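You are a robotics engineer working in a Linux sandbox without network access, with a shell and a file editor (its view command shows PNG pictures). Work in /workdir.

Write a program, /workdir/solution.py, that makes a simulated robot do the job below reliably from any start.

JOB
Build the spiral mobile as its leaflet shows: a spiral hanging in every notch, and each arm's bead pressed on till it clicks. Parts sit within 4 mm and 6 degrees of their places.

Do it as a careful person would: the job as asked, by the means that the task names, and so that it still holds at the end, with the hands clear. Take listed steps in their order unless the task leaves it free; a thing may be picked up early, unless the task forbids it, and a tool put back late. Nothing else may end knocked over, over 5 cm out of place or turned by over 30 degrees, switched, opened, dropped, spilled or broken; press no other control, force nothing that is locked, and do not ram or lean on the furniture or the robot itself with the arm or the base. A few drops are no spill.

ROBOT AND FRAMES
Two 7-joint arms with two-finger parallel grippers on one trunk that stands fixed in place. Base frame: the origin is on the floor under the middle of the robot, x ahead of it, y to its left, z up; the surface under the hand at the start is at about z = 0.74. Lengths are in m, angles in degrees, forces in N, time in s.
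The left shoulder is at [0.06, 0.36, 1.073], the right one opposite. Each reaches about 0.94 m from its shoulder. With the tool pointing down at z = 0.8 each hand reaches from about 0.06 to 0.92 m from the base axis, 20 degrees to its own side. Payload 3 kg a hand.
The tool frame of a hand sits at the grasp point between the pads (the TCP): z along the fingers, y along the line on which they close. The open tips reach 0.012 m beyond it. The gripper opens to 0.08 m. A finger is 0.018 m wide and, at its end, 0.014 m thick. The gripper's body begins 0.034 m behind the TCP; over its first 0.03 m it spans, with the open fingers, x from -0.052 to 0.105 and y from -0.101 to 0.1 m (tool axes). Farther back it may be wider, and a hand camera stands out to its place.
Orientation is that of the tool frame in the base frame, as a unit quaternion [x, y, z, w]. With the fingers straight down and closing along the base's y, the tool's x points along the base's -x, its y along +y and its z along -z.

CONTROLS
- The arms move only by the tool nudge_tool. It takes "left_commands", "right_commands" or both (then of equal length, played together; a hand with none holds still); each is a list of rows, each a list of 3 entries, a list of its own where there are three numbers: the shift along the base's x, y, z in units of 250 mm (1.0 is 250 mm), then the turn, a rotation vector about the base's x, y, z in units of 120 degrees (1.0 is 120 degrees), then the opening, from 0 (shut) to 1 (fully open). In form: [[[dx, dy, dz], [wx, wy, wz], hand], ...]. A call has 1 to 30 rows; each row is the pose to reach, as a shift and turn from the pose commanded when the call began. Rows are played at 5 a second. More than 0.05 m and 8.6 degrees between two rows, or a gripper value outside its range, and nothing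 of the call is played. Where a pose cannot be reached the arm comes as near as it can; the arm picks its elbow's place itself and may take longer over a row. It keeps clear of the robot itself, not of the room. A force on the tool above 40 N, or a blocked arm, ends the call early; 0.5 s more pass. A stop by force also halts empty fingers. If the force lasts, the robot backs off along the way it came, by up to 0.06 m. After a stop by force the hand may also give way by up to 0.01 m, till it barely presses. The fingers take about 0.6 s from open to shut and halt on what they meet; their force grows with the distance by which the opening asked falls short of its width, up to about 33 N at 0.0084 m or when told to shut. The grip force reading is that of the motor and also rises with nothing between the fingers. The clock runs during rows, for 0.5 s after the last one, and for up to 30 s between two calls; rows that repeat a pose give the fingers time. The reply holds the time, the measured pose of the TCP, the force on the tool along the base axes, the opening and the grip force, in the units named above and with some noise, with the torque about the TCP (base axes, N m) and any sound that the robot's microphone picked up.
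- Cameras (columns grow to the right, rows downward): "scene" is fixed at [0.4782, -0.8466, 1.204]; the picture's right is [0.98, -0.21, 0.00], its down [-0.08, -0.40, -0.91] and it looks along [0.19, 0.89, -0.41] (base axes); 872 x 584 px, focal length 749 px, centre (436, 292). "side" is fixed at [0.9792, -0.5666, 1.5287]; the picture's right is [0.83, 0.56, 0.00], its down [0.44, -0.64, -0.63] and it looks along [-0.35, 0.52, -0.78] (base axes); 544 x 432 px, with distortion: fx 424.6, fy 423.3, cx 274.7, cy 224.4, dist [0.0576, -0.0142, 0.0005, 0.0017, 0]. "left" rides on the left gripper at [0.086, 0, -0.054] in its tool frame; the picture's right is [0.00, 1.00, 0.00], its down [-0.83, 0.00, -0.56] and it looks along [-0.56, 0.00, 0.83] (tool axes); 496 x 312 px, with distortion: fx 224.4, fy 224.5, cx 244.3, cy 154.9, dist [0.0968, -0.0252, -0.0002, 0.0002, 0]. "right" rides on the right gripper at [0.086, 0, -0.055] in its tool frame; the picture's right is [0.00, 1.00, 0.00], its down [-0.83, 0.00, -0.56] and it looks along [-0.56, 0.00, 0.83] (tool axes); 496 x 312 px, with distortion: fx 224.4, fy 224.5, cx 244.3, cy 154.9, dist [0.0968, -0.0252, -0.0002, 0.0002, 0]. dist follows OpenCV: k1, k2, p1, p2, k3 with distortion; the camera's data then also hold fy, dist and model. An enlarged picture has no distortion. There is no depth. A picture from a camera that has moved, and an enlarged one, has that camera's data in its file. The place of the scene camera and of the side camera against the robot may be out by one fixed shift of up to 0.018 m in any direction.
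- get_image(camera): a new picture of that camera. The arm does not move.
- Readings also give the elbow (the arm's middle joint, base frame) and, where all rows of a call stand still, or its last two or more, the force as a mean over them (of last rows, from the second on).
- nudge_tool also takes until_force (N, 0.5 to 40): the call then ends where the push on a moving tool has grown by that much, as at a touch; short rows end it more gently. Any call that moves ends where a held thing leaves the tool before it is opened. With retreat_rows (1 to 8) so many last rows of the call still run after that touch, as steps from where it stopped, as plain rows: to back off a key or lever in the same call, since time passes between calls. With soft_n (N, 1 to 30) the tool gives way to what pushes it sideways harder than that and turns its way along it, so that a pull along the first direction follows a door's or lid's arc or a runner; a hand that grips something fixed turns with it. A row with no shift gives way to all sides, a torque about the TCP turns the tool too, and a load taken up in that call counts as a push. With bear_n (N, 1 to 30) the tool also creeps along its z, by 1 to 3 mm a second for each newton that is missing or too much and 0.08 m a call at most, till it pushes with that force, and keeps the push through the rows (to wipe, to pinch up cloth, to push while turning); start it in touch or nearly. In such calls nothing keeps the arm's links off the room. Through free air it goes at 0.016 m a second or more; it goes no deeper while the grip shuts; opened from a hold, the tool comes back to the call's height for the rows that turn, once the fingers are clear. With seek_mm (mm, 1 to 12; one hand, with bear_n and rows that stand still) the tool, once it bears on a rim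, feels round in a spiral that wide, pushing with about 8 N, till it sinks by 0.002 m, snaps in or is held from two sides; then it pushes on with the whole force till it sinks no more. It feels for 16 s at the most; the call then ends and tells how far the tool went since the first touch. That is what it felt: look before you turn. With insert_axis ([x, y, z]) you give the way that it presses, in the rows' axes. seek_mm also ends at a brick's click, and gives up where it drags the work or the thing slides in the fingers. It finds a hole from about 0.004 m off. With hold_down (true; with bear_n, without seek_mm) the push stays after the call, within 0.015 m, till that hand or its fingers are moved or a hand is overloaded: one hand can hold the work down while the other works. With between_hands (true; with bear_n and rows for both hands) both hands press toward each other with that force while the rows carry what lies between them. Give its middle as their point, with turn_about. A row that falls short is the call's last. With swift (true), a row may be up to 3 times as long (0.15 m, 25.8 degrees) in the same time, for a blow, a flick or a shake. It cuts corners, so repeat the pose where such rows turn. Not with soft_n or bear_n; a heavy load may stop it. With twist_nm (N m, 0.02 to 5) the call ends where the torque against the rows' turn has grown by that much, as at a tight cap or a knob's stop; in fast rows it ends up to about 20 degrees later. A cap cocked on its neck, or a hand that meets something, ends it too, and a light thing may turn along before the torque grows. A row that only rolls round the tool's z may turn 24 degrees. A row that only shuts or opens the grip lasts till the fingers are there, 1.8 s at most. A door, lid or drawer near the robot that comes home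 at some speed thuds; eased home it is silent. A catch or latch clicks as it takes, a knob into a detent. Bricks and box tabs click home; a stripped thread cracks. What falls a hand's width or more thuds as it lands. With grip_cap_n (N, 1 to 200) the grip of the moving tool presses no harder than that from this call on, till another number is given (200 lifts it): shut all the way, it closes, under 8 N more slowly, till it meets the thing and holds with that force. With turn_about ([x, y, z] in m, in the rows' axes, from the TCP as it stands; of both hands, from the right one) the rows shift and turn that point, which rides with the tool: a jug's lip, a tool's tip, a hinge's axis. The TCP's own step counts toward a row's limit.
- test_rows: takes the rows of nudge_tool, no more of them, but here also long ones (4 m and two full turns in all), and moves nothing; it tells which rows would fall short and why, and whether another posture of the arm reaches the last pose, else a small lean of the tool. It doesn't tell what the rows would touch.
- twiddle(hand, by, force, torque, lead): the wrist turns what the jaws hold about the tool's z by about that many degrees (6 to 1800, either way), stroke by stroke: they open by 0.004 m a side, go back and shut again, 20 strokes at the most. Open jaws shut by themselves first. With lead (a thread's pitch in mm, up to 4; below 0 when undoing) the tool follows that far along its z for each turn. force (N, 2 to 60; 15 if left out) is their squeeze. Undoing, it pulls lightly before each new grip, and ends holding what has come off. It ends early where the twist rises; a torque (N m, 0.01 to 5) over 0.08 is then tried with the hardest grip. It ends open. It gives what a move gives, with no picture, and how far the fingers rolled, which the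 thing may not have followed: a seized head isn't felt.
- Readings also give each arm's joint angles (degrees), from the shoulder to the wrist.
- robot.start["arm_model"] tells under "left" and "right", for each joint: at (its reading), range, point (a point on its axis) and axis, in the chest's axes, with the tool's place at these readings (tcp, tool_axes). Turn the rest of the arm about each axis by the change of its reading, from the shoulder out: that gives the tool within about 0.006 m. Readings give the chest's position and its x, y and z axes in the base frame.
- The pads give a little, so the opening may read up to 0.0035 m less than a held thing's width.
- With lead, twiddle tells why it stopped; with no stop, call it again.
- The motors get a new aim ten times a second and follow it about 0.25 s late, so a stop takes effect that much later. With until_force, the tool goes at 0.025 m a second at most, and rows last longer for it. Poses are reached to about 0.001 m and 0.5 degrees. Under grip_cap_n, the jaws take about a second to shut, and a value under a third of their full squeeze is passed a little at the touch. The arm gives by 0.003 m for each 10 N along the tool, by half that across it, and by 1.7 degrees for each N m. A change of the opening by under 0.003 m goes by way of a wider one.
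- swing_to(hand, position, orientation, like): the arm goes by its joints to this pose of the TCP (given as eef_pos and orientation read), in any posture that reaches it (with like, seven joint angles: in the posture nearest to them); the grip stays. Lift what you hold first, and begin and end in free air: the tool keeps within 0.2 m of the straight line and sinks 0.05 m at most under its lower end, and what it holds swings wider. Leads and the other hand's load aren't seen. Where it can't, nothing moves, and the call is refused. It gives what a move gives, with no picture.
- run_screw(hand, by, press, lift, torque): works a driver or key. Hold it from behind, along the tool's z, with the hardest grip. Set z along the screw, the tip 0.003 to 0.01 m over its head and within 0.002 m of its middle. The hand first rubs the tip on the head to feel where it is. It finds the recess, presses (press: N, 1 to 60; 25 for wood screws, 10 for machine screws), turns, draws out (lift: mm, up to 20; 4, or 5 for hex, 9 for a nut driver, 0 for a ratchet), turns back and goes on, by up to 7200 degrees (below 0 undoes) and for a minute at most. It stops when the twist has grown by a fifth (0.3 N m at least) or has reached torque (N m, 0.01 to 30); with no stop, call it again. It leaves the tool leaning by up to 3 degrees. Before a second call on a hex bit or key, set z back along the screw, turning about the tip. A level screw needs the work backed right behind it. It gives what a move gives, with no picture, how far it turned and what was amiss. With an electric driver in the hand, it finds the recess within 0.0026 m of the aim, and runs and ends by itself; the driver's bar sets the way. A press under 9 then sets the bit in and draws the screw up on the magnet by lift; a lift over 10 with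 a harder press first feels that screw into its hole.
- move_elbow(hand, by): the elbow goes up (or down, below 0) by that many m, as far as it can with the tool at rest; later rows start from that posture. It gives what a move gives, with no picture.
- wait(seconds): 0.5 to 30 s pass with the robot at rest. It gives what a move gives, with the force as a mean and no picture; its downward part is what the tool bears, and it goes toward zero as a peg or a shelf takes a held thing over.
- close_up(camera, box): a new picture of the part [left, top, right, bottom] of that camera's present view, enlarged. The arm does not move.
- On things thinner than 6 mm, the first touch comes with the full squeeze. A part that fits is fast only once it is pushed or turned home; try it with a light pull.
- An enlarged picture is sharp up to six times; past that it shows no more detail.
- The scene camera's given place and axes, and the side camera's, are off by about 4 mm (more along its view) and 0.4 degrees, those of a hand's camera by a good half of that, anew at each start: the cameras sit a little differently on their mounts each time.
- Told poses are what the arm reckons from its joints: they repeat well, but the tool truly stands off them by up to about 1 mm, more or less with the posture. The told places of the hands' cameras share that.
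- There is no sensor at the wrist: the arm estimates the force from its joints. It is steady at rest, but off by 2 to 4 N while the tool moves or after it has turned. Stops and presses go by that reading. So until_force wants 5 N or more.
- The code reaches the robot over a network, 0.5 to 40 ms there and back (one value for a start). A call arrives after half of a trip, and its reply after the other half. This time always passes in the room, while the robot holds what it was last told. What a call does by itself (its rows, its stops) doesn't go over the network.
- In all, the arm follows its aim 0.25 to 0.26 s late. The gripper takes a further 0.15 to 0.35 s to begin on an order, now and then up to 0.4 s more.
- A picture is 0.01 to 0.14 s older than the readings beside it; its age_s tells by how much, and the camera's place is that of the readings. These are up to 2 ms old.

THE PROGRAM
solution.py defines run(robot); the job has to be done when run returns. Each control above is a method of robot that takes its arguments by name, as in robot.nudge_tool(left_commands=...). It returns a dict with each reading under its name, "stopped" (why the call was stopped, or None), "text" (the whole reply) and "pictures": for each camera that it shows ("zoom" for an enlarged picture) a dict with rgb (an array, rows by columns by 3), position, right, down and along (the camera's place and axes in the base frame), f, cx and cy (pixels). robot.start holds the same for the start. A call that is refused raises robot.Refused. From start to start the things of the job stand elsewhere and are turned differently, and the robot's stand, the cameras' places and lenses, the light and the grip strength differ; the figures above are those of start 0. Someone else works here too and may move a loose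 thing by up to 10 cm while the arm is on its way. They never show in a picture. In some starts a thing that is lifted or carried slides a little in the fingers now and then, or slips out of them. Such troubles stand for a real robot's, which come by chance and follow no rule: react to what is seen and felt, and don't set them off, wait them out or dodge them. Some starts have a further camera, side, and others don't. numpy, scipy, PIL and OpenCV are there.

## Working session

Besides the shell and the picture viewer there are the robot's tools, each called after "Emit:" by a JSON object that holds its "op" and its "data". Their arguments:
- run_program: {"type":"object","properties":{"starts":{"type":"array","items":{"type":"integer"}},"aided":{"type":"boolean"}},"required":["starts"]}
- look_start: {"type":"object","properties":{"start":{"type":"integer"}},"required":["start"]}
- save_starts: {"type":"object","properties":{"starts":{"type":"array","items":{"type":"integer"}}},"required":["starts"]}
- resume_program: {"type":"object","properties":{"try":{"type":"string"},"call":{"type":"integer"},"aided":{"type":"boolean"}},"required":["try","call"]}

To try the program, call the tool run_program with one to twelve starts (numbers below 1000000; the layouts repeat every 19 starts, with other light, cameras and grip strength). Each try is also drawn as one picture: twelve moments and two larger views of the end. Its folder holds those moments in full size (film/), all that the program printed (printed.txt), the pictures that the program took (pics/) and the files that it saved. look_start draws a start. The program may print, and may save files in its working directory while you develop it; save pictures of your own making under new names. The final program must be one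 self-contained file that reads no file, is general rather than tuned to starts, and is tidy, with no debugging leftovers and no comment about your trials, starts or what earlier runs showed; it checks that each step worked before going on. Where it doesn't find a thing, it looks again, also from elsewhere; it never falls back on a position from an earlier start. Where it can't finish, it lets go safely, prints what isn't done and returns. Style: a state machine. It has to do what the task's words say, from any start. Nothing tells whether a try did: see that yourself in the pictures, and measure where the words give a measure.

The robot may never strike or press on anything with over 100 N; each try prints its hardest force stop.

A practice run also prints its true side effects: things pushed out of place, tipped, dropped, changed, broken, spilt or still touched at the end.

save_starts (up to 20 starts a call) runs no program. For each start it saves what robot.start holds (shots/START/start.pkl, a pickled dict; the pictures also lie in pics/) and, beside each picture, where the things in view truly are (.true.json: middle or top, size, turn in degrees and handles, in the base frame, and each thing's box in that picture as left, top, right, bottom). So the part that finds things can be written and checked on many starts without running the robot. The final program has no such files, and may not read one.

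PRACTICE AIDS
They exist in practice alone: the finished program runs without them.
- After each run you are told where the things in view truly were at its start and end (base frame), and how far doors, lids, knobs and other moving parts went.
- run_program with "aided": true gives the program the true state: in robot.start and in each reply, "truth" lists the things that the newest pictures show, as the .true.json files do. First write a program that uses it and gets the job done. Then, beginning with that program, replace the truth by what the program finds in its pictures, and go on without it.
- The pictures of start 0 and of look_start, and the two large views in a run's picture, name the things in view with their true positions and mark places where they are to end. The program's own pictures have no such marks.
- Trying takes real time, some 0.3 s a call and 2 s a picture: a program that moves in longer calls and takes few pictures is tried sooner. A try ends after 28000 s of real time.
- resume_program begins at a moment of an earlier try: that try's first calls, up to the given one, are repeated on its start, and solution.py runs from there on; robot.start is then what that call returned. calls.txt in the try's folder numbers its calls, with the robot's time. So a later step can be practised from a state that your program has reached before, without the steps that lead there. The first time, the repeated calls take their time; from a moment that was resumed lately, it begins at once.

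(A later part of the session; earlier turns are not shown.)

```bash
cd /workdir && grep -n "def way_in" -A16 src/i_steps.py | head -20 && grep -n "def set_post" -A24 src/i_steps.py && grep -n "def swing" -A28 src/f_hand.py
```

```text
117:    def way_in(self, post):
118-        """The best way round to seat the held post and then draw the foot to its place by a low grip."""
119-        chain, mobile, world, ways = self.right.chain, self.mobile, self.world, []
120-        obstacles = np.vstack([body_of([thing for thing in world.things + [world.leaflet] if thing and thing.kind != "post"]), TRUNK])
121-        drawn = np.linspace(np.zeros(3), self.place - mobile.foot.p, 6)
122-        for quarter in range(4):
123-            seat = mobile.seat_of_post() * flat((0, 0, 0), 90 * quarter)
124-            tool = seat * post.pose.inverse()
125-            for height in TABLE + np.arange(0.08, 0.13, 0.005):
126-                path = [tool] + [Pose([*tool.p[:2], height] + shift, tool.R) for shift in drawn]
127-                if min(hand_gap(pose, 0.045, obstacles) for pose in path) > 0.008:
128-                    q = chain.posture(tool.shifted(Z * 0.06), *path)
129-                    if q is not None and links_gap(chain.links(q)[1], obstacles) > 0.05:
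130-                        ways.append((min(chain.margin(q), 25) - 1000 * max(height, TABLE + 0.095), seat, q, height))
131-                    break
132-        return max(ways, key=lambda way: way[0])[1:] if ways else None
133-
143:    def set_post(self, _):
144-        hand, mobile = self.right, self.mobile
145-        if not hand.held:
146-            self.view_socket()
147-        self.fetch(hand, "post", accept=self.way_in)
148-        way = self.way_in(hand.held)
149-        if way is None:
150-            raise Trouble("the hand can't bring the post to the socket")
151-        seat, q, height = way
152-        self.travel(hand, (seat * hand.held.pose.inverse()).shifted(Z * 0.06), q)
153-        self.inspect(hand)
154-        try:
155-            self.lower_home(hand, seat * hand.held.pose.inverse(), SOCKET_DEPTH, 0.01)
156-        except Trouble:
157-            hand.step(Z * 0.05, pace=0.01)
158-            raise
159-        hand.grip(0.035)
160-        mobile.post = mobile.seat_of_post()
161-        try:
162-            self.draw_foot(hand, height)
163-        finally:
164-            hand.grip(0.045)
165-            hand.step(-hand.pose.R[:, 2] * 0.06, pace=0.012)
166-
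167-    def draw_foot(self, hand, height):
180:    def swing(self, route):
181-        for a, b in zip(route, route[1:]):
182-            for q in np.linspace(a, b, 2 + int(np.max(np.abs(b - a) / [50, 40, 60, 50, 70, 60, 130])))[1:]:
183-                tool = self.chain.forward(q)[0]
184-                reply = self.checked(self.link.call("swing_to", hand=self.name, position=tool.p.tolist(), like=q.tolist(),
185-                                                    orientation=Rotation.from_matrix(tool.R).as_quat().tolist()))
186-                if reply["stopped"]:
187-                    raise Trouble(f"the {self.name} hand was stopped on its way")
188-
189-    def travel(self, goal, posture, obstacles):
190-        """Goes up into free air, over to the goal in the given posture, and down to it."""
191-        here = self.read("joint angles")
192-        rise = self.chain.forward(self.free_air(here, obstacles))[0].p[2] - self.chain.forward(here)[0].p[2]
193-        if rise > 0.01:
194-            self.step(Z * rise, pace=0.015)
195-        above = self.free_air(posture, obstacles)
196-        route = next(self.routes(above, obstacles), None)
197-        if route is None:
198-            raise Trouble(f"the {self.name} hand finds no clear way")
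199-        self.swing(route)
200-        self.go(goal.shifted(Z * (self.pose.p[2] - goal.p[2]) * (above is not posture)))
201-        if above is not posture and self.go(goal, touch=12):
202-            raise Trouble(f"the {self.name} hand met something on its way down")
203-
204-
```

```bash
cd /workdir; ls; wc -l src/*.py
```

```text
__pycache__
dev
pics
runs
shots
solution.py
src
start0
   113 src/a_head.py
   205 src/b_fit.py
    92 src/c_shapes.py
   223 src/d_find.py
   383 src/e_plan.py
   204 src/f_hand.py
    92 src/g_world.py
   337 src/h_work.py
   394 src/i_steps.py
  2043 total
```

```bash
cd /workdir; cat src/a_head.py src/b_fit.py src/c_shapes.py
```

```text
"""Builds the spiral mobile.

The foot is used as a turntable: the right hand turns it by the hub, so that every arm is worked on
while it points at the robot. All places come from the hand cameras, which are first calibrated on
the robot's own finger pads.
"""
from collections import Counter, namedtuple
from contextlib import contextmanager
from enum import Enum
from itertools import product

import cv2
import numpy as np
from scipy import ndimage
from scipy.spatial import distance
from scipy.spatial.transform import Rotation

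X, Y, Z = np.eye(3)
HANDS = ("left", "right")
SIDE = {"left": 1, "right": -1}

TABLE = 0.74

# Sizes of the parts (m).
FOOT_R, FOOT_H = 0.07, 0.03
SOCKET, SOCKET_DEPTH = 0.0184, 0.024
POST = np.array([0.018, 0.018, 0.178])
HUB = np.array([0.056, 0.056, 0.044])
HUB_DEPTH, BORE_UP, BORE_R, BORE_DEPTH = 0.020, 0.008, 0.0048, 0.018
ARM_LEN, ARM_R, ARM_LIES = 0.121, 0.004, 0.020
PIN_LEN, PIN_R, NOTCH_R, NOTCH_W = 0.009, 0.002, 0.003, 0.008
NOTCH = {"outer": 0.030, "inner": 0.071}
RING_R, RING_TUBE = 0.01475, 0.00272
COIL_R, COIL_FROM, COIL_TO = 0.014, 0.030, 0.130
BEAD_R, BEAD_LIES = 0.010, 0.007

# The leaflet's outer spirals and beads, counter-clockwise from above.
COLOURS = ("green", "blue", "yellow", "purple")


# ---------------------------------------------------------------- geometry

def unit(v):
    v = np.asarray(v, float)
    return v / (np.linalg.norm(v, axis=-1, keepdims=True) + 1e-12)


def norm(v):
    return float(np.linalg.norm(v))


def turn(vector):
    """Rotation matrix of a rotation vector in degrees."""
    return cv2.Rodrigues(np.radians(np.asarray(vector, float)))[0]


def turn_of(R):
    return np.degrees(Rotation.from_matrix(R).as_rotvec())


def heading(azimuth):
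    return np.array([np.cos(np.radians(azimuth)), np.sin(np.radians(azimuth)), 0.0])


def azimuth_of(v):
    return float(np.degrees(np.arctan2(v[1], v[0])))


def wrap(angle, period=360):
    return (angle + period / 2) % period - period / 2


def lean(azimuth, tilt=0.0, camera_ahead=False):
    """Tool axes with the fingers swung by tilt from straight down toward azimuth."""
    down = np.diag([1.0, -1, -1]) if camera_ahead else np.diag([-1.0, 1, -1])
    return turn(Z * azimuth) @ turn(-Y * tilt) @ down


class Pose:
    """A place and axes; a * b chains them, a(points) carries points out of a's frame."""

    def __init__(self, p=(0, 0, 0), R=None):
        self.p = np.array(p, float)
        self.R = np.eye(3) if R is None else np.array(R, float)

    def __mul__(self, other):
        return Pose(self(other.p), self.R @ other.R)

    def __call__(self, points):
        return np.asarray(points, float) @ self.R.T + self.p

    def inverse(self):
        return Pose(-self.R.T @ self.p, self.R.T)

    def shifted(self, shift):
        return Pose(self.p + shift, self.R)

    def stepped(self, x):
        """Moved by x[:3] and turned by x[3:6] degrees, both in its own axes."""
        return Pose(self(x[:3]), self.R @ turn(x[3:6]))

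    def toward(self, other, share):
        return Pose(self.p + (other.p - self.p) * share, turn(turn_of(other.R @ self.R.T) * share) @ self.R)

    @property
    def yaw(self):
        return azimuth_of(self.R[:, 0])


def flat(p, yaw=0.0):
    return Pose(p, turn(Z * yaw))


# ---------------------------------------------------------------- pictures and outline fitting

# A tint is one or two weightings of red, green and blue that rise from outside a part to inside it.
DARK = -np.ones(3) / 3
WARM = np.array([1.0, 0.0, -1.0])
DARK_WOOD = DARK + 0.5 * WARM
LIGHT_WOOD = np.r_[WARM, -0.3, 0.8, 0.0]


class View:
    """An undistorted picture with the pose of its camera (x right, y down, z ahead)."""

    def __init__(self, picture, mount=Pose(), white=np.ones(3), tool=None, opening=None):
        told = Pose(picture["position"], np.array([picture[k] for k in ("right", "down", "along")]).T)
        self.pose = told * mount
        self.f, self.centre = picture["f"], np.array([picture["cx"], picture["cy"]])
        self.rgb = (picture["rgb"] / white).astype(np.float32)
        self.smooth = cv2.GaussianBlur(self.rgb, (0, 0), 1.0)
        self.size = np.array(self.rgb.shape[1::-1])
        self.tool, self.covered = tool, np.zeros(self.rgb.shape[:2], np.uint8)
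        self.screens = np.zeros((0, 4))
        if opening is not None:
            for side in (1, -1):
                for finger in FINGER_BLOCKS:
                    pixels = np.clip(self.project(tool((finger + Y * opening / 2) * [1, side, 1])), -9000, 9000)
                    cv2.fillConvexPoly(self.covered, cv2.convexHull(pixels.astype(np.int32)), 1)

    def project(self, points):
        q = (points - self.pose.p) @ self.pose.R
        return self.centre + self.f * q[..., :2] / np.maximum(q[..., 2:], 1e-3)

    def on_level(self, pixels, height):
        """Where the rays of these pixels meet the level plane at that height."""
        q = (np.asarray(pixels, float) - self.centre) / self.f
        ray = np.concatenate([q, np.ones_like(q[..., :1])], -1) @ self.pose.R.T
        return self.pose.p + ray * (height - self.pose.p[2]) / np.minimum(ray[..., 2:], -1e-3)

    def sample(self, pixels, image=None):
        pixels = pixels.astype(np.float32)
        return cv2.remap(self.smooth if image is None else image, pixels[..., 0], pixels[..., 1],
                         cv2.INTER_LINEAR, borderMode=cv2.BORDER_REPLICATE)

    def shows(self, points, margin=4):
        """Which points lie in the picture and not behind the camera's own fingers."""
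        pixels = self.project(points)
        inside = np.all((pixels > margin) & (pixels < self.size - 1 - margin), -1)
        at = np.clip(pixels, 0, self.size - 1).astype(int)
        return inside & (self.covered[at[..., 1], at[..., 0]] == 0)


def screened(points, eye, screens):
    """Which points have one of these balls (rows of place and radius) between them and the eye."""
    rays, centres = np.atleast_2d(points) - eye, screens[:, :3] - eye
    along = unit(rays) @ centres.T
    aside = np.sum(centres ** 2, 1) - along ** 2
    return np.any((along > 0) & (along < np.linalg.norm(rays, axis=1)[:, None]) & (aside < screens[:, 3] ** 2), 1)


def corners(xs, ys, zs):
    return np.array([[x, y, z] for x in xs for y in ys for z in zs], float)


FINGER_BLOCKS = (corners((-0.0095, 0.0095), (0.0, 0.0145), (-0.010, 0.0125)),
                 np.vstack([corners((-0.010, 0.010), (0.007, 0.0155), (-0.008,)),
                            corners((-0.013, 0.013), (0.007, 0.028), (-0.036,))]))


def edge(points, along, inward, tint, seen=True):
    """Outline points as rows: place, direction, way to the inside, what marks the inside, whether seen."""
    rows = np.empty((len(points), 16))
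    rows[:, :3], rows[:, 3:6], rows[:, 6:9], rows[:, 9:15], rows[:, 15] = points, along, inward, np.resize(tint, 6), seen
    return rows


def spaced(a, b, count):
    return np.asarray(a, float) + np.outer((np.arange(count) + 0.5) / count, np.subtract(b, a))


def line_edge(a, b, inward, tint, count, seen=True):
    return edge(spaced(a, b, count), unit(np.subtract(b, a)), inward, tint, seen)


def circle(centre, u, v, radius, angles):
    """Points of a circle in the plane of u and v, with their tangents and outward directions."""
    c, s = np.cos(np.radians(angles))[:, None], np.sin(np.radians(angles))[:, None]
    return centre + radius * (c * u + s * v), c * v - s * u, c * u + s * v


def tube_edge(points, along, radius, eye, tint):
    side = unit(np.cross(along, points - eye))
    return np.vstack([edge(points + s * radius * side, along, -s * side, tint) for s in (1, -1)])


def box_edge(half, eye, tint, rounded, pitch=0.004, trim=0.003):
    """The silhouette of a box about the origin, whose edges along x, y and z are rounded by these radii."""
    rows = []
    for k in range(3):
        i, j = (k + 1) % 3, (k + 2) % 3
        for a in (1, -1):
            for b in (1, -1):
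                mid, end = np.zeros(3), np.eye(3)[k] * (half[k] - trim)
                mid[i], mid[j] = a * (half[i] - rounded[k]), b * (half[j] - rounded[k])
                out = unit(np.cross(end, eye - mid))
                out *= np.sign(out @ mid)
                seen = (a * eye[i] > half[i]) != (b * eye[j] > half[j])
                mid += out * rounded[k]
                rows.append(line_edge(mid - end, mid + end, -out, tint, max(8, int(2 * half[k] / pitch)), seen))
    return np.vstack(rows)


def placed(outline, pose, pivot):
    """Turns the outline of a part in its own frame into one that rides on a six-number step of the pivot."""
    riding = pivot.inverse() * pose

    def moved(x, view):
        at = pivot.stepped(x) * riding
        rows = outline(at.inverse()(view.pose.p))
        rows[:, :3], rows[:, 3:6], rows[:, 6:9] = at(rows[:, :3]), rows[:, 3:6] @ at.R.T, rows[:, 6:9] @ at.R.T
        return rows
    return moved


def probe(outline, x, sigma, view, hidden):
    """Pixels and inward normals of the seen outline, and how each unknown moves it along them."""
    rows = outline(x, view)
    keep = (rows[:, 15] > 0) & view.shows(rows[:, :3])
    keep &= ~screened(rows[:, :3], view.pose.p, view.screens if hidden is None else np.vstack([view.screens, hidden]))
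    rows = rows[keep]
    pixels = view.project(rows[:, :3])
    along = unit(view.project(rows[:, :3] + 1e-4 * rows[:, 3:6]) - pixels)
    normal = along[:, ::-1] * [1, -1]
    normal *= np.sign(np.sum(normal * (view.project(rows[:, :3] + 1e-4 * rows[:, 6:9]) - pixels), 1))[:, None]
    slope = np.zeros((len(rows), len(x)))
    for k in np.flatnonzero(sigma):
        nudged = view.project(outline(x + np.eye(len(x))[k] * sigma[k] * 0.01, view)[keep, :3])
        slope[:, k] = np.sum((nudged - pixels) * normal, 1) * 100
    return pixels, normal, rows[:, 9:15].reshape(-1, 2, 3), slope


def edge_profiles(view, pixels, normal, tint, width):
    """How strongly the inside's tint sets in at each step along the normals."""
    steps = np.arange(-width - 1, width + 2)[None, :, None]
    along = normal[:, None, ::-1] * [1, -1]
    colour = sum(view.sample(pixels[:, None] + steps * normal[:, None] + k * along) for k in (-1.5, 0, 1.5)) / 3
    rise = (colour[:, 2:] - colour[:, :-2]) @ tint.transpose(0, 2, 1)
    return rise.max(2) / (colour.mean((1, 2))[:, None] + 10)


def coarse_step(strength, slope, offset, reach, random):
    """The step of the unknowns that lays most outline points on edges, by annealed sampling."""
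    score = np.maximum(strength, 0)
    score = score / (score + 0.06)
    width, rows = score.shape[1] // 2, np.arange(len(score))
    typical = np.median(np.linalg.norm(slope, axis=1))
    elite, spread = np.zeros((1, slope.shape[1])), 1.3 * reach
    while True:
        blur = max(1.0, 0.22 * spread * typical)
        soft = ndimage.gaussian_filter1d(ndimage.maximum_filter1d(score, 2 * int(blur) + 1, axis=1), blur, axis=1)
        tries = elite[random.integers(len(elite), size=1500)] + spread * random.standard_normal((1500, slope.shape[1]))
        tries = np.vstack([tries, elite])
        at = np.clip(np.rint(tries @ slope.T).astype(int) + width, 0, 2 * width)
        merit = soft[rows, at].mean(1) - 0.004 * np.sum((tries + offset) ** 2, 1)
        elite = tries[np.argsort(-merit)[:25]]
        if spread * typical < 1.0:
            return elite[0]
        spread *= 0.55


def fit(outline, sigma, views, hidden=None, search=(1.0, 0.25)):
    """Lays an outline on the edges in the views. Gives the unknowns and the share of points that found an edge."""
    sigma = np.asarray(sigma, float)
    z, support, random = np.zeros(len(sigma)), 0.0, np.random.default_rng(0)
    for reach in (*search, 0, 0, 0):
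        probes = [(v, probe(outline, z * sigma, sigma, v, hidden)) for v in views]
        probes = [(v, p) for v, p in probes if len(p[0])]
        if sum(len(p[0]) for _, p in probes) < 12:
            return z * sigma, 0.0
        slope = np.vstack([p[3] for _, p in probes])
        width = int(np.clip(3 * reach * np.linalg.norm(slope, axis=1).max(), 4, 120))
        strength = np.vstack([edge_profiles(v, *p[:3], width) for v, p in probes])
        if reach:
            z += coarse_step(strength, slope, z, reach, random) * (sigma > 0)
            continue
        rows = np.arange(len(slope))
        peak = np.argmax((strength * np.exp(-np.arange(-width, width + 1) ** 2 / 32))[:, 1:-1], 1) + 1
        before, top, after = (strength[rows, peak + k] for k in (-1, 0, 1))
        gap = peak - width + np.clip(0.5 * (before - after) / np.minimum(before - 2 * top + after, -1e-6), -1, 1)
        trust = np.clip(top / 0.05, 0, 1) ** 2 * (top >= np.maximum(before, after))
        step = np.zeros(len(z))
        for _ in range(6):
            weight = trust / (1 + (gap - slope @ step) ** 2) ** 2 / 4
            step = np.linalg.solve(slope.T * weight @ slope + np.eye(len(z)), slope.T @ (weight * gap) - z)
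        z += step
        support = float(np.mean((trust > 0.3) & (np.abs(gap - slope @ step) < 1.5)))
    return z * sigma, support


def fit_pose(outline, guess, shift, angle, views, hidden=None, pivot=None):
    """The pose of a part, from a guess that is good to these shifts (m) and angles in its own or the pivot's axes."""
    pivot = pivot or guess
    sigma = np.r_[np.broadcast_to(shift, 3), np.broadcast_to(angle, 3)]
    x, support = fit(placed(outline, guess, pivot), sigma, views, hidden)
    return pivot.stepped(x) * pivot.inverse() * guess, support


# ---------------------------------------------------------------- outlines of the parts
# Each takes the camera's place in the part's own frame. The frames:
#   foot: at the socket's mouth, z up            post: in the middle, z along it
#   hub: in the middle, z up                     arm: at the pin's tip, x to the blunt end
#   spiral: in the ring, x away from the coil    bead: in the middle, z away from its hole
#   leaflet: middle of its lower edge, x into the card's back, y along that edge

TINTS = {"orange": (0.9, -0.25, -0.65), "yellow": (0.55, 0.45, -1.0), "green": (-0.5, 1.0, -0.5),
         "blue": (-0.9, -0.1, 1.0), "purple": (0.3, -1.0, 0.7)}
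CARD_HALF, CARD_HIGH, CARD_UP = 0.21, 0.315, np.array([0.5, 0.0, 0.866])
PAD_LINES = np.array([[[8.83, 9.79, -4.3], [8.73, 9.84, 7.2], [0, -1, 0]],
                      [[8.30, 8.40, -5.3], [-7.50, 8.37, -5.38], [0, -1, 0]],
                      [[-8.58, 1.50, -5.05], [-8.65, 7.50, -5.18], [1, 0, 0]],
                      [[7.44, 1.50, 11.27], [7.58, 8.00, 11.36], [-1, 0, -1]],
                      [[-8.97, 0.36, -4.3], [-8.97, 0.29, 0.7], [0, 1, 0]]]) / 1000


def pad_outline(x, view):
    """The edges of the dark finger pads, as a camera sees them that sits off its told place by x."""
    at = view.pose * Pose().stepped(x).inverse() * view.pose.inverse() * view.tool
    rows = []
    for mirror in ([1, 1, 1], [1, -1, 1]):
        for a, b, inward in PAD_LINES:
            rows.append(line_edge(at((a + Y * 0.04) * mirror), at((b + Y * 0.04) * mirror),
                                  at.R @ unit(inward * mirror), DARK, 14))
    return np.vstack(rows)


def socket_outline(eye):
    half = SOCKET / 2
    sides = [(heading(a), heading(a + 90)) for a in (0, 90, 180, 270)]
    return np.vstack([line_edge(half * (d - 0.8 * t), half * (d + 0.8 * t), -d, DARK, 12) for d, t in sides])


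def post_outline(eye):
    return box_edge(POST / 2, eye, DARK_WOOD, (0.001, 0.001, 0.0005), 0.005, 0.002)


def standing_post_outline(eye):
    rows = post_outline(eye)
    rows[rows[:, 2] < SOCKET_DEPTH + 0.002 - POST[2] / 2, 15] = False
    return rows


def hub_outline(eye, bores=range(4)):
    """The hub's silhouette and the mouths of these empty bores."""
    rows = [box_edge(HUB / 2, eye, LIGHT_WOOD, (0.001, 0.001, 0.003))]
    for face in (heading(90 * k) for k in bores):
        points, along, out = circle(face * HUB[0] / 2 + Z * BORE_UP, np.cross(Z, face), Z, BORE_R, np.arange(0, 360, 10))
        rows.append(edge(points, along, -out, DARK - 0.5 * WARM, unit(eye - face * HUB[0] / 2) @ face > 0.4))
    return np.vstack(rows)


def arm_outline(eye, upto=ARM_LEN):
    """The sides of an arm's wood, the borders of its dark notches and its end at the pin."""
    up = unit(eye * [0, 1, 1])
    side = np.cross(X, up)
    borders = [n + s * NOTCH_W / 2 for n in NOTCH.values() for s in (-1, 1)]
    rows = []
    for a, b, count in zip([PIN_LEN - 0.001] + borders[1::2], borders[::2] + [upto], (8, 12, 12)):
        rows.append(tube_edge(spaced(X * (a + 0.002), X * (b - 0.002), count), X, ARM_R, eye, LIGHT_WOOD))
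    for x, into in zip(borders, (X, -X, X, -X)):
        points, along, _ = circle(X * x, up, side, NOTCH_R, np.linspace(-45, 45, 9))
        shoulder = circle(X * x - into * 0.002, up, side, ARM_R, np.linspace(-35, 35, 9))[0]
        grazing = into @ unit(X * x - eye) > 0.89
        rows.append(edge(shoulder if grazing else points, along, into, DARK))
    for first in (35, -65):
        points, along, _ = circle(X * PIN_LEN, up * np.sign(eye[0] - PIN_LEN), side, ARM_R, first + np.linspace(0, 30, 4))
        rows.append(edge(points, along, X, LIGHT_WOOD))
    return np.vstack(rows)


def ring_outline(eye):
    points, along, _ = circle(np.zeros(3), X, Y, RING_R, np.arange(-150, 151, 7.5))
    return tube_edge(points, along, RING_TUBE, eye, LIGHT_WOOD)


def bead_outline(eye, colour):
    far = norm(eye)
    u = unit(np.cross(eye, [0.3, 0.5, 0.1]))
    points, along, out = circle(eye * (BEAD_R / far) ** 2, u, unit(np.cross(eye, u)),
                                BEAD_R * np.sqrt(1 - (BEAD_R / far) ** 2), np.arange(0, 360, 7.5))
    return edge(points, along, -out, TINTS[colour], points[:, 2] > -BEAD_LIES + 0.001)


def leaflet_outline(eye):
    """The lines of the leaflet's printed grid."""
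    rows = [line_edge(Y * y + CARD_UP * 0.012, Y * y + CARD_UP * 0.19, Y, DARK, 20) for y in (-0.201, -0.067, 0.067, 0.201)]
    rows += [line_edge(CARD_UP * up - Y * 0.2, CARD_UP * up + Y * 0.2, CARD_UP, DARK, 30) for up in (0.011, 0.098, 0.186)]
    return np.vstack(rows)
```

```bash
cd /workdir; cat src/d_find.py src/g_world.py
```

```text
# ---------------------------------------------------------------- finding things in a picture

HUES = {"orange": (10, 38, 0.85), "yellow": (45, 70, 0.75), "green": (90, 150, 0.3),
        "blue": (-170, -130, 0.55), "purple": (-110, -55, 0.35)}


class Thing:
    def __init__(self, kind, pose, colour=None, merit=1.0):
        self.kind, self.pose, self.colour, self.merit = kind, pose, colour, merit

    def at(self, pose):
        return Thing(self.kind, pose, self.colour, self.merit)

    def outline(self, eye):
        if self.kind == "bead":
            return bead_outline(eye, self.colour)
        return {"post": post_outline, "hub": hub_outline, "arm": arm_outline, "spiral": ring_outline}[self.kind](eye)

    @property
    def name(self):
        return f"{self.colour} {self.kind}" if self.colour else self.kind

    @property
    def middle(self):
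        return self.pose(X * {"arm": ARM_LEN / 2, "spiral": -0.0565}.get(self.kind, 0.0))


def table_colour(view):
    """The commonest near-grey colour of the table under the camera."""
    grid = corners(np.arange(0.45, 0.8, 0.005), view.pose.p[1] * 0.6 + np.arange(-0.2, 0.2, 0.005), (TABLE,))
    colours = view.sample(view.project(grid[view.shows(grid)])[None])[0] + 1
    chroma, centre = np.log(colours / colours.mean(1, keepdims=True)), np.zeros(3)
    for width in (0.25, 0.15, 0.08, 0.05, 0.03):
        off = np.linalg.norm(chroma - centre, axis=1)
        near = off <= max(width, np.percentile(off, 10))
        centre = np.median(chroma[near], 0)
    return np.exp(centre) * np.percentile(colours[near].mean(1), 60)


class Classes:
    """Masks of the parts' colours in a view whose table is balanced to a grey of 128."""

    def __init__(self, view):
        self.view = view
        rgb = cv2.GaussianBlur(view.rgb, (0, 0), 0.7) + 2
        r, g, b = np.log(rgb).transpose(2, 0, 1)
        a, c = r - (g + b) / 2, 0.866 * (g - b)
        hue, self.chroma, self.value = np.degrees(np.arctan2(c, a)), np.hypot(a, c), rgb.max(2) / 128
        self.open = view.covered == 0
        self.colour = {name: (hue > lo) & (hue < hi) & (self.chroma > least) & self.open
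                       for name, (lo, hi, least) in HUES.items()}
        wood = (hue > 15) & (hue < 52) & (self.chroma > 0.22) & (self.chroma < 0.85) & self.open
        lighter = (hue - 35) / 8 + (self.value - 0.78) / 0.15
        self.light, self.dark = wood & (lighter > 0), wood & (lighter <= 0)
        self.grey = (self.chroma < 0.2) & self.open
        self.rim = cv2.dilate(np.pad(~self.open[1:-1, 1:-1], 1, constant_values=True).astype(np.uint8), np.ones((3, 3))) > 0

    def share(self, mask, points):
        """The share of the seen ones among these points that lie in the mask."""
        seen = points[self.view.shows(points, 1)]
        at = np.rint(self.view.project(seen)).astype(int)
        return float(mask[at[:, 1], at[:, 0]].mean()) if len(seen) else 0.0

    def blobs(self, mask, height, close=0, thin=0):
        """Each whole patch of the mask, laid on the level plane: middle, long direction, length, width, area."""
        mask = mask.astype(np.uint8)
        for size, operation in ((close, cv2.MORPH_CLOSE), (thin, cv2.MORPH_OPEN)):
            if size:
                mask = cv2.morphologyEx(mask, operation, cv2.getStructuringElement(cv2.MORPH_ELLIPSE, (size, size)))
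        labels = cv2.connectedComponents(mask)[1]
        for k, box in enumerate(ndimage.find_objects(labels), 1):
            rows, columns = np.nonzero(labels[box] == k)
            pixels = np.c_[columns + box[1].start, rows + box[0].start]
            if len(pixels) < 10 or self.rim[pixels[:, 1], pixels[:, 0]].any():
                continue
            points = self.view.on_level(pixels, height)
            cell = np.abs(np.cross(self.view.on_level(pixels + [1, 0], height) - points,
                                   self.view.on_level(pixels + [0, 1], height) - points)[:, 2])
            middle = np.average(points, 0, cell)
            spread, axes = np.linalg.eigh(np.cov((points - middle)[:, :2].T, aweights=cell))
            width, length = np.sqrt(12 * np.maximum(spread, 0))
            if norm(middle - self.view.pose.p) < 0.7:
                yield middle, np.r_[axes[:, 1], 0], length, width, cell.sum()


def around(centre, radius, count=24):
    return circle(centre, X, Y, radius, np.arange(count) * 360 / count)[0]


def find_feet(classes):
    view, top = classes.view, TABLE + FOOT_H
    size = int(view.f * 0.04 / (view.pose.p[2] - top)) | 1
    level = cv2.morphologyEx(classes.value, cv2.MORPH_CLOSE, np.ones((size, size)))
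    for middle, _, length, width, _ in classes.blobs((classes.value < 0.66 * level) & classes.grey, top):
        if 0.011 < width and length < 0.028 and classes.share(classes.grey, around(middle, 0.045)) > 0.9:
            fits = [fit_pose(socket_outline, flat(middle, yaw), (0.002, 0.002, 0), (0, 0, 12), [view]) for yaw in (0, 45)]
            pose, support = max(fits, key=lambda found: found[1])
            greys = [view.sample(view.project(around(pose.p, r, 48))[None]).mean(2)[0] for r in (0.025, 0.04, 0.058)]
            low, high = np.percentile(greys, (8, 92))
            if support > 0.7 and low > 0.72 * high and high < 135:
                yield Thing("foot", pose, merit=support)


def lying(middle, along):
    """The pose of a lying post."""
    return Pose(middle, np.c_[Z, np.cross(along, Z), along])


def find_posts(classes):
    for middle, along, length, width, area in classes.blobs(classes.dark, TABLE + POST[0] / 2, 3, 3):
        if 0.155 < length < 0.22 and 0.012 < width < 0.042 and area > 0.8 * length * width:
            pose, support = fit_pose(post_outline, lying(middle, along), (0, 0.003, 0.004), (2, 0, 0), [classes.view])
            if support > 0.5:
                yield Thing("post", pose, merit=support)


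def find_standing_posts(classes):
    eye, top = classes.view.pose.p, TABLE + FOOT_H
    for middle, along, length, _, _ in classes.blobs(classes.dark, top, 3, 3):
        base = middle - along * np.sign(along @ (middle - eye)) * length / 2
        for yaw in (0, 30, 60) if length > 0.03 else ():
            guess = flat(base + Z * (POST[2] / 2 - SOCKET_DEPTH), yaw)
            pose, support = fit_pose(standing_post_outline, guess, (0.008, 0.008, 0), (1, 1, 10), [classes.view])
            if support > 0.7:
                yield Thing("post", pose, merit=support)


def find_hubs(classes, height=TABLE + HUB[2] / 2):
    size = int(classes.view.f * 0.016 / (classes.view.pose.p[2] - height)) | 1
    sides = cv2.dilate(classes.light.astype(np.uint8), np.ones((size, size))) > 0
    for middle, _, length, width, area in classes.blobs(classes.light, height + 0.01, 3, size):
        if 0.04 < width and length < 0.125 and area > 0.8 * length * width:
            fits = [fit_pose(hub_outline, flat([*middle[:2], height], yaw), (0.007, 0.007, 0), (0, 0, 10), [classes.view])
                    for yaw in (0, 30, 60)]
            pose, support = max(fits, key=lambda found: found[1])
            if support > 0.5 and classes.share(classes.light, around(pose(Z * HUB[2] / 2), 0.02)) > 0.85:
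                yield Thing("hub", pose, merit=support)


def find_arms(classes, height=TABLE + ARM_LIES):
    view, found = classes.view, []
    offsets = np.arange(0.001, ARM_LEN + 0.012, 0.002)
    wood = (offsets > PIN_LEN) & (offsets < ARM_LEN)
    notch = np.min([np.abs(offsets - n) for n in NOTCH.values()], 0) < NOTCH_W / 2
    pattern = np.where(notch, -2.0, np.where(wood, 1.0, -1.0))
    for middle, along, length, width, _ in classes.blobs(classes.light, height):
        if not (0.022 < length < 0.13 and width < 0.016 and length > 2.2 * width):
            continue
        if any(norm(np.cross(middle - arm.pose.p, arm.pose.R[:, 0])) < 0.008 and norm(middle - arm.middle) < 0.07 for arm in found):
            continue
        guesses = [flat(middle - heading(yaw) * back, yaw) for back in np.arange(0.01, 0.112, 0.002)
                   for yaw in azimuth_of(along) + np.array([-4, 0, 4, 176, 180, 184])]
        points = np.array([guess(np.outer(offsets, X)) for guess in guesses])
        match = view.sample(view.project(points), classes.light.astype(np.float32)) @ pattern / np.sum(pattern > 0)
        if match.max() > 0.55 and view.shows(points[np.argmax(match)]).all():
            guess = guesses[np.argmax(match)]
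            pose, support = fit_pose(arm_outline, guess, (0.002, 0.002, 0), (0, 0, 2), [view], None, guess * Pose(X * 0.06))
            on_table = classes.share(classes.grey, pose(corners(np.arange(0.015, 0.09, 0.005), (-0.012, 0.012), (0,)))) > 0.6
            beside = pose(corners(np.arange(0.015, 0.11, 0.005), (-0.008, 0.008), (0,)))
            if any(classes.share(mask, beside) > 0.2 for mask in classes.colour.values()):
                continue
            if support > 0.6 and on_table == (height < TABLE + ARM_LIES):
                found.append(Thing("arm", pose, merit=support * match.max()))
    return found


def find_fallen_arms(classes):
    return find_arms(classes, TABLE + ARM_R)


def find_spirals(classes):
    for colour, mask in classes.colour.items():
        for middle, along, length, width, area in classes.blobs(mask, TABLE + COIL_R, 3):
            if not (0.085 < length < 0.145 and 0.018 < width < 0.05 and area > 0.7 * length * width):
                continue
            found = []
            for end in (along, -along):
                guess = flat(middle + end * 0.077, azimuth_of(end))
                pose, support = fit_pose(ring_outline, guess, (0.004, 0.003, 0), 0, [classes.view])
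                pose = flat(pose.p, azimuth_of(pose.p - middle))
                cord = classes.share(mask, spaced(pose(-X * 0.016), pose(-X * 0.026), 8))
                if support > 0.45 and classes.share(classes.light, around(pose.p, RING_R)) > 0.25:
                    found.append(Thing("spiral", pose, colour, support * (1 + cord) / 2))
            if found:
                yield max(found, key=lambda thing: thing.merit)


def find_beads(classes):
    for colour in COLOURS:
        for middle, _, length, width, _ in classes.blobs(classes.colour[colour], TABLE + BEAD_LIES, 3):
            if 0.011 < width < 0.025 and length < 0.036 and classes.share(classes.grey, around(middle, 0.022)) > 0.6:
                pose, support = fit_pose(lambda eye: bead_outline(eye, colour), Pose(middle), (0.002, 0.002, 0), 0, [classes.view])
                if support > 0.4:
                    yield Thing("bead", pose, colour, support)


def find_leaflets(classes):
    """The leaflet, by its printed row of beads and then by its grid."""
    row = CARD_UP * 0.0893
    dots = {colour: [b[0] for b in classes.blobs(classes.colour[colour], TABLE + row[2]) if b[2] < 0.035]
            for colour in ("purple", "blue", "green")}
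    for purple in dots["purple"]:
        for green in dots["green"]:
            if abs(norm(purple - green) - 0.081) < 0.007 and any(norm(b - (purple + 2 * green) / 3) < 0.006 for b in dots["blue"]):
                guess = flat(purple, azimuth_of(purple - green) - 90) * Pose(-row - Y * 0.1603)
                pose, support = fit_pose(leaflet_outline, guess, (0.003, 0.003, 0), (0, 0, 2), [classes.view])
                if support > 0.2:
                    yield Thing("leaflet", pose, merit=support)


FINDERS = (find_posts, find_hubs, find_arms, find_fallen_arms, find_spirals, find_beads)


def behind_leaflet(leaflet, point, eye):
    """Whether the leaflet stands between the eye and the point."""
    a, b = leaflet.pose.inverse()([eye, point])
    normal = np.cross(CARD_UP, Y)
    if (a @ normal) * (b @ normal) > 0:
        return False
    hit = a + (b - a) * (a @ normal) / ((a - b) @ normal)
    return abs(hit[1]) < CARD_HALF + 0.005 and hit @ CARD_UP < CARD_HIGH


# ---------------------------------------------------------------- what lies where

PARTS = {"post": 1, "hub": 1, "arm": 4, "orange spiral": 4,
         **{f"{colour} {kind}": 1 for colour in COLOURS for kind in ("spiral", "bead")}}
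TRUNK = balls(corners((-0.11,), (0,), np.arange(0.75, 1.6, 0.06)), 0.06)
SPINES = {"post": np.linspace(-Z * 0.08, Z * 0.08, 12), "hub": around(np.zeros(3), 0.015, 8),
          "arm": np.linspace(X * 0.012, X * 0.118, 16), "spiral": np.linspace(-X * 0.04, -X * 0.12, 12),
          "bead": around(np.zeros(3), 0.004, 6)}


class World:
    """The loose parts, the leaflet, the bare table and the mobile, as last seen."""

    def __init__(self):
        self.things, self.feet, self.leaflet, self.mobile, self.floor = [], [], None, None, Floor()

    def named(self, name):
        return [thing for thing in self.things if thing.name == name]

    def like(self, thing):
        return [old for old in self.named(thing.name) if norm(old.middle - thing.middle) < 0.02]

    def forget(self, thing):
        self.things = [old for old in self.things if old not in self.like(thing)]

    def foot(self):
        """The pose of the foot that most pictures agree on, if one was seen."""
        def votes(foot):
            return foot.merit + sum(norm(other.pose.p - foot.pose.p) < 0.01 for other in self.feet) - 2 * abs(foot.pose.p[1])
        return max(self.feet, key=votes).pose if self.feet else None

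    def standing(self, mobile=None):
        """The balls of the mobile, widened by its play, and of the leaflet."""
        mobile = mobile or self.mobile
        body = body_of(mobile.parts() if mobile else [])
        body[:, 3] += np.clip((body[:, 2] - TABLE - FOOT_H) * 0.04, 0, 0.006)
        return np.vstack([body, body_of([self.leaflet] if self.leaflet else [])])

    def obstacles(self, but=None, mobile=None):
        things = [thing for thing in self.things if not but or thing not in self.like(but)]
        return np.vstack([body_of(things), self.standing(mobile), TRUNK])

    def in_sight(self, point, eye, screens):
        if self.leaflet and behind_leaflet(self.leaflet, point, eye):
            return False
        return not screened(point, eye, screens)[0]

    def take_in(self, view, mapping=False):
        """Brings the list of things up to date with a picture. Gives those that it shows."""
        classes, eye, screens = Classes(view), view.pose.p, view.screens
        if mapping:
            self.floor.add(classes)
            self.feet += [foot for foot in find_feet(classes) if self.in_sight(foot.pose.p, eye, screens)]
        for leaflet in find_leaflets(classes):
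            if self.leaflet is None or leaflet.merit > self.leaflet.merit:
                self.leaflet = leaflet
        if self.mobile and self.mobile.post:
            screens = np.vstack([screens, body_of(self.mobile.parts()[1:]) + [0, 0, 0, 0.004]])
        for thing in list(self.things):
            spine = thing.pose(SPINES[thing.kind])
            if (view.shows(spine).all() and norm(thing.middle - eye) < 0.5 and not screened(spine, eye, screens).any()
                    and classes.share(classes.grey, spine) > 0.8):
                self.things.remove(thing)
        seen = [thing for finder in FINDERS for thing in finder(classes)
                if 0.36 < thing.middle[0] < 1.0 and abs(thing.middle[1]) < 0.62 and self.in_sight(thing.middle, eye, screens)]
        for thing in seen:
            same = self.like(thing)
            thing.merit *= min(1.0, 0.35 / norm(thing.middle - eye))
            if not same or thing.merit > 0.8 * same[0].merit:
                self.forget(thing)
                self.things.append(thing)
        if self.leaflet and mapping:
            self.things = [thing for thing in self.things if not behind_leaflet(self.leaflet, thing.middle, eye)]
        return seen

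    def spots(self, thing, place):
        """Free places to lay a part, clear of the way from the foot to the given place; the nearest first."""
        others = body_of([other for other in self.things if other not in self.like(thing)])
        found = []
        for spin in (0,) if thing.kind == "bead" else (0, 30, -30, 60, -60, 90, -90):
            lying = thing.at(Pose((0, 0, 0), turn(Z * spin) @ thing.pose.R))
            body = body_of([lying]) - np.r_[lying.middle, 0]
            middles = corners(np.arange(0.44, 0.8, 0.02), np.arange(-0.46, 0.47, 0.02), (thing.middle[2],))
            for middle in middles[self.floor.room(middles) > 0.03]:
                there = body + np.r_[middle, 0]
                if np.min(self.floor.room(there) - there[:, 3]) > 0.018 and gap_between(there, others) > 0.022:
                    spot = lying.at(lying.pose.shifted(middle - lying.middle))
                    if not in_the_way(spot, self.mobile.foot.p, place, 0.012):
                        found.append((norm(middle - thing.middle) + abs(spin) / 600, spot))
        return [spot for _, spot in sorted(found, key=lambda spot: spot[0])]
```

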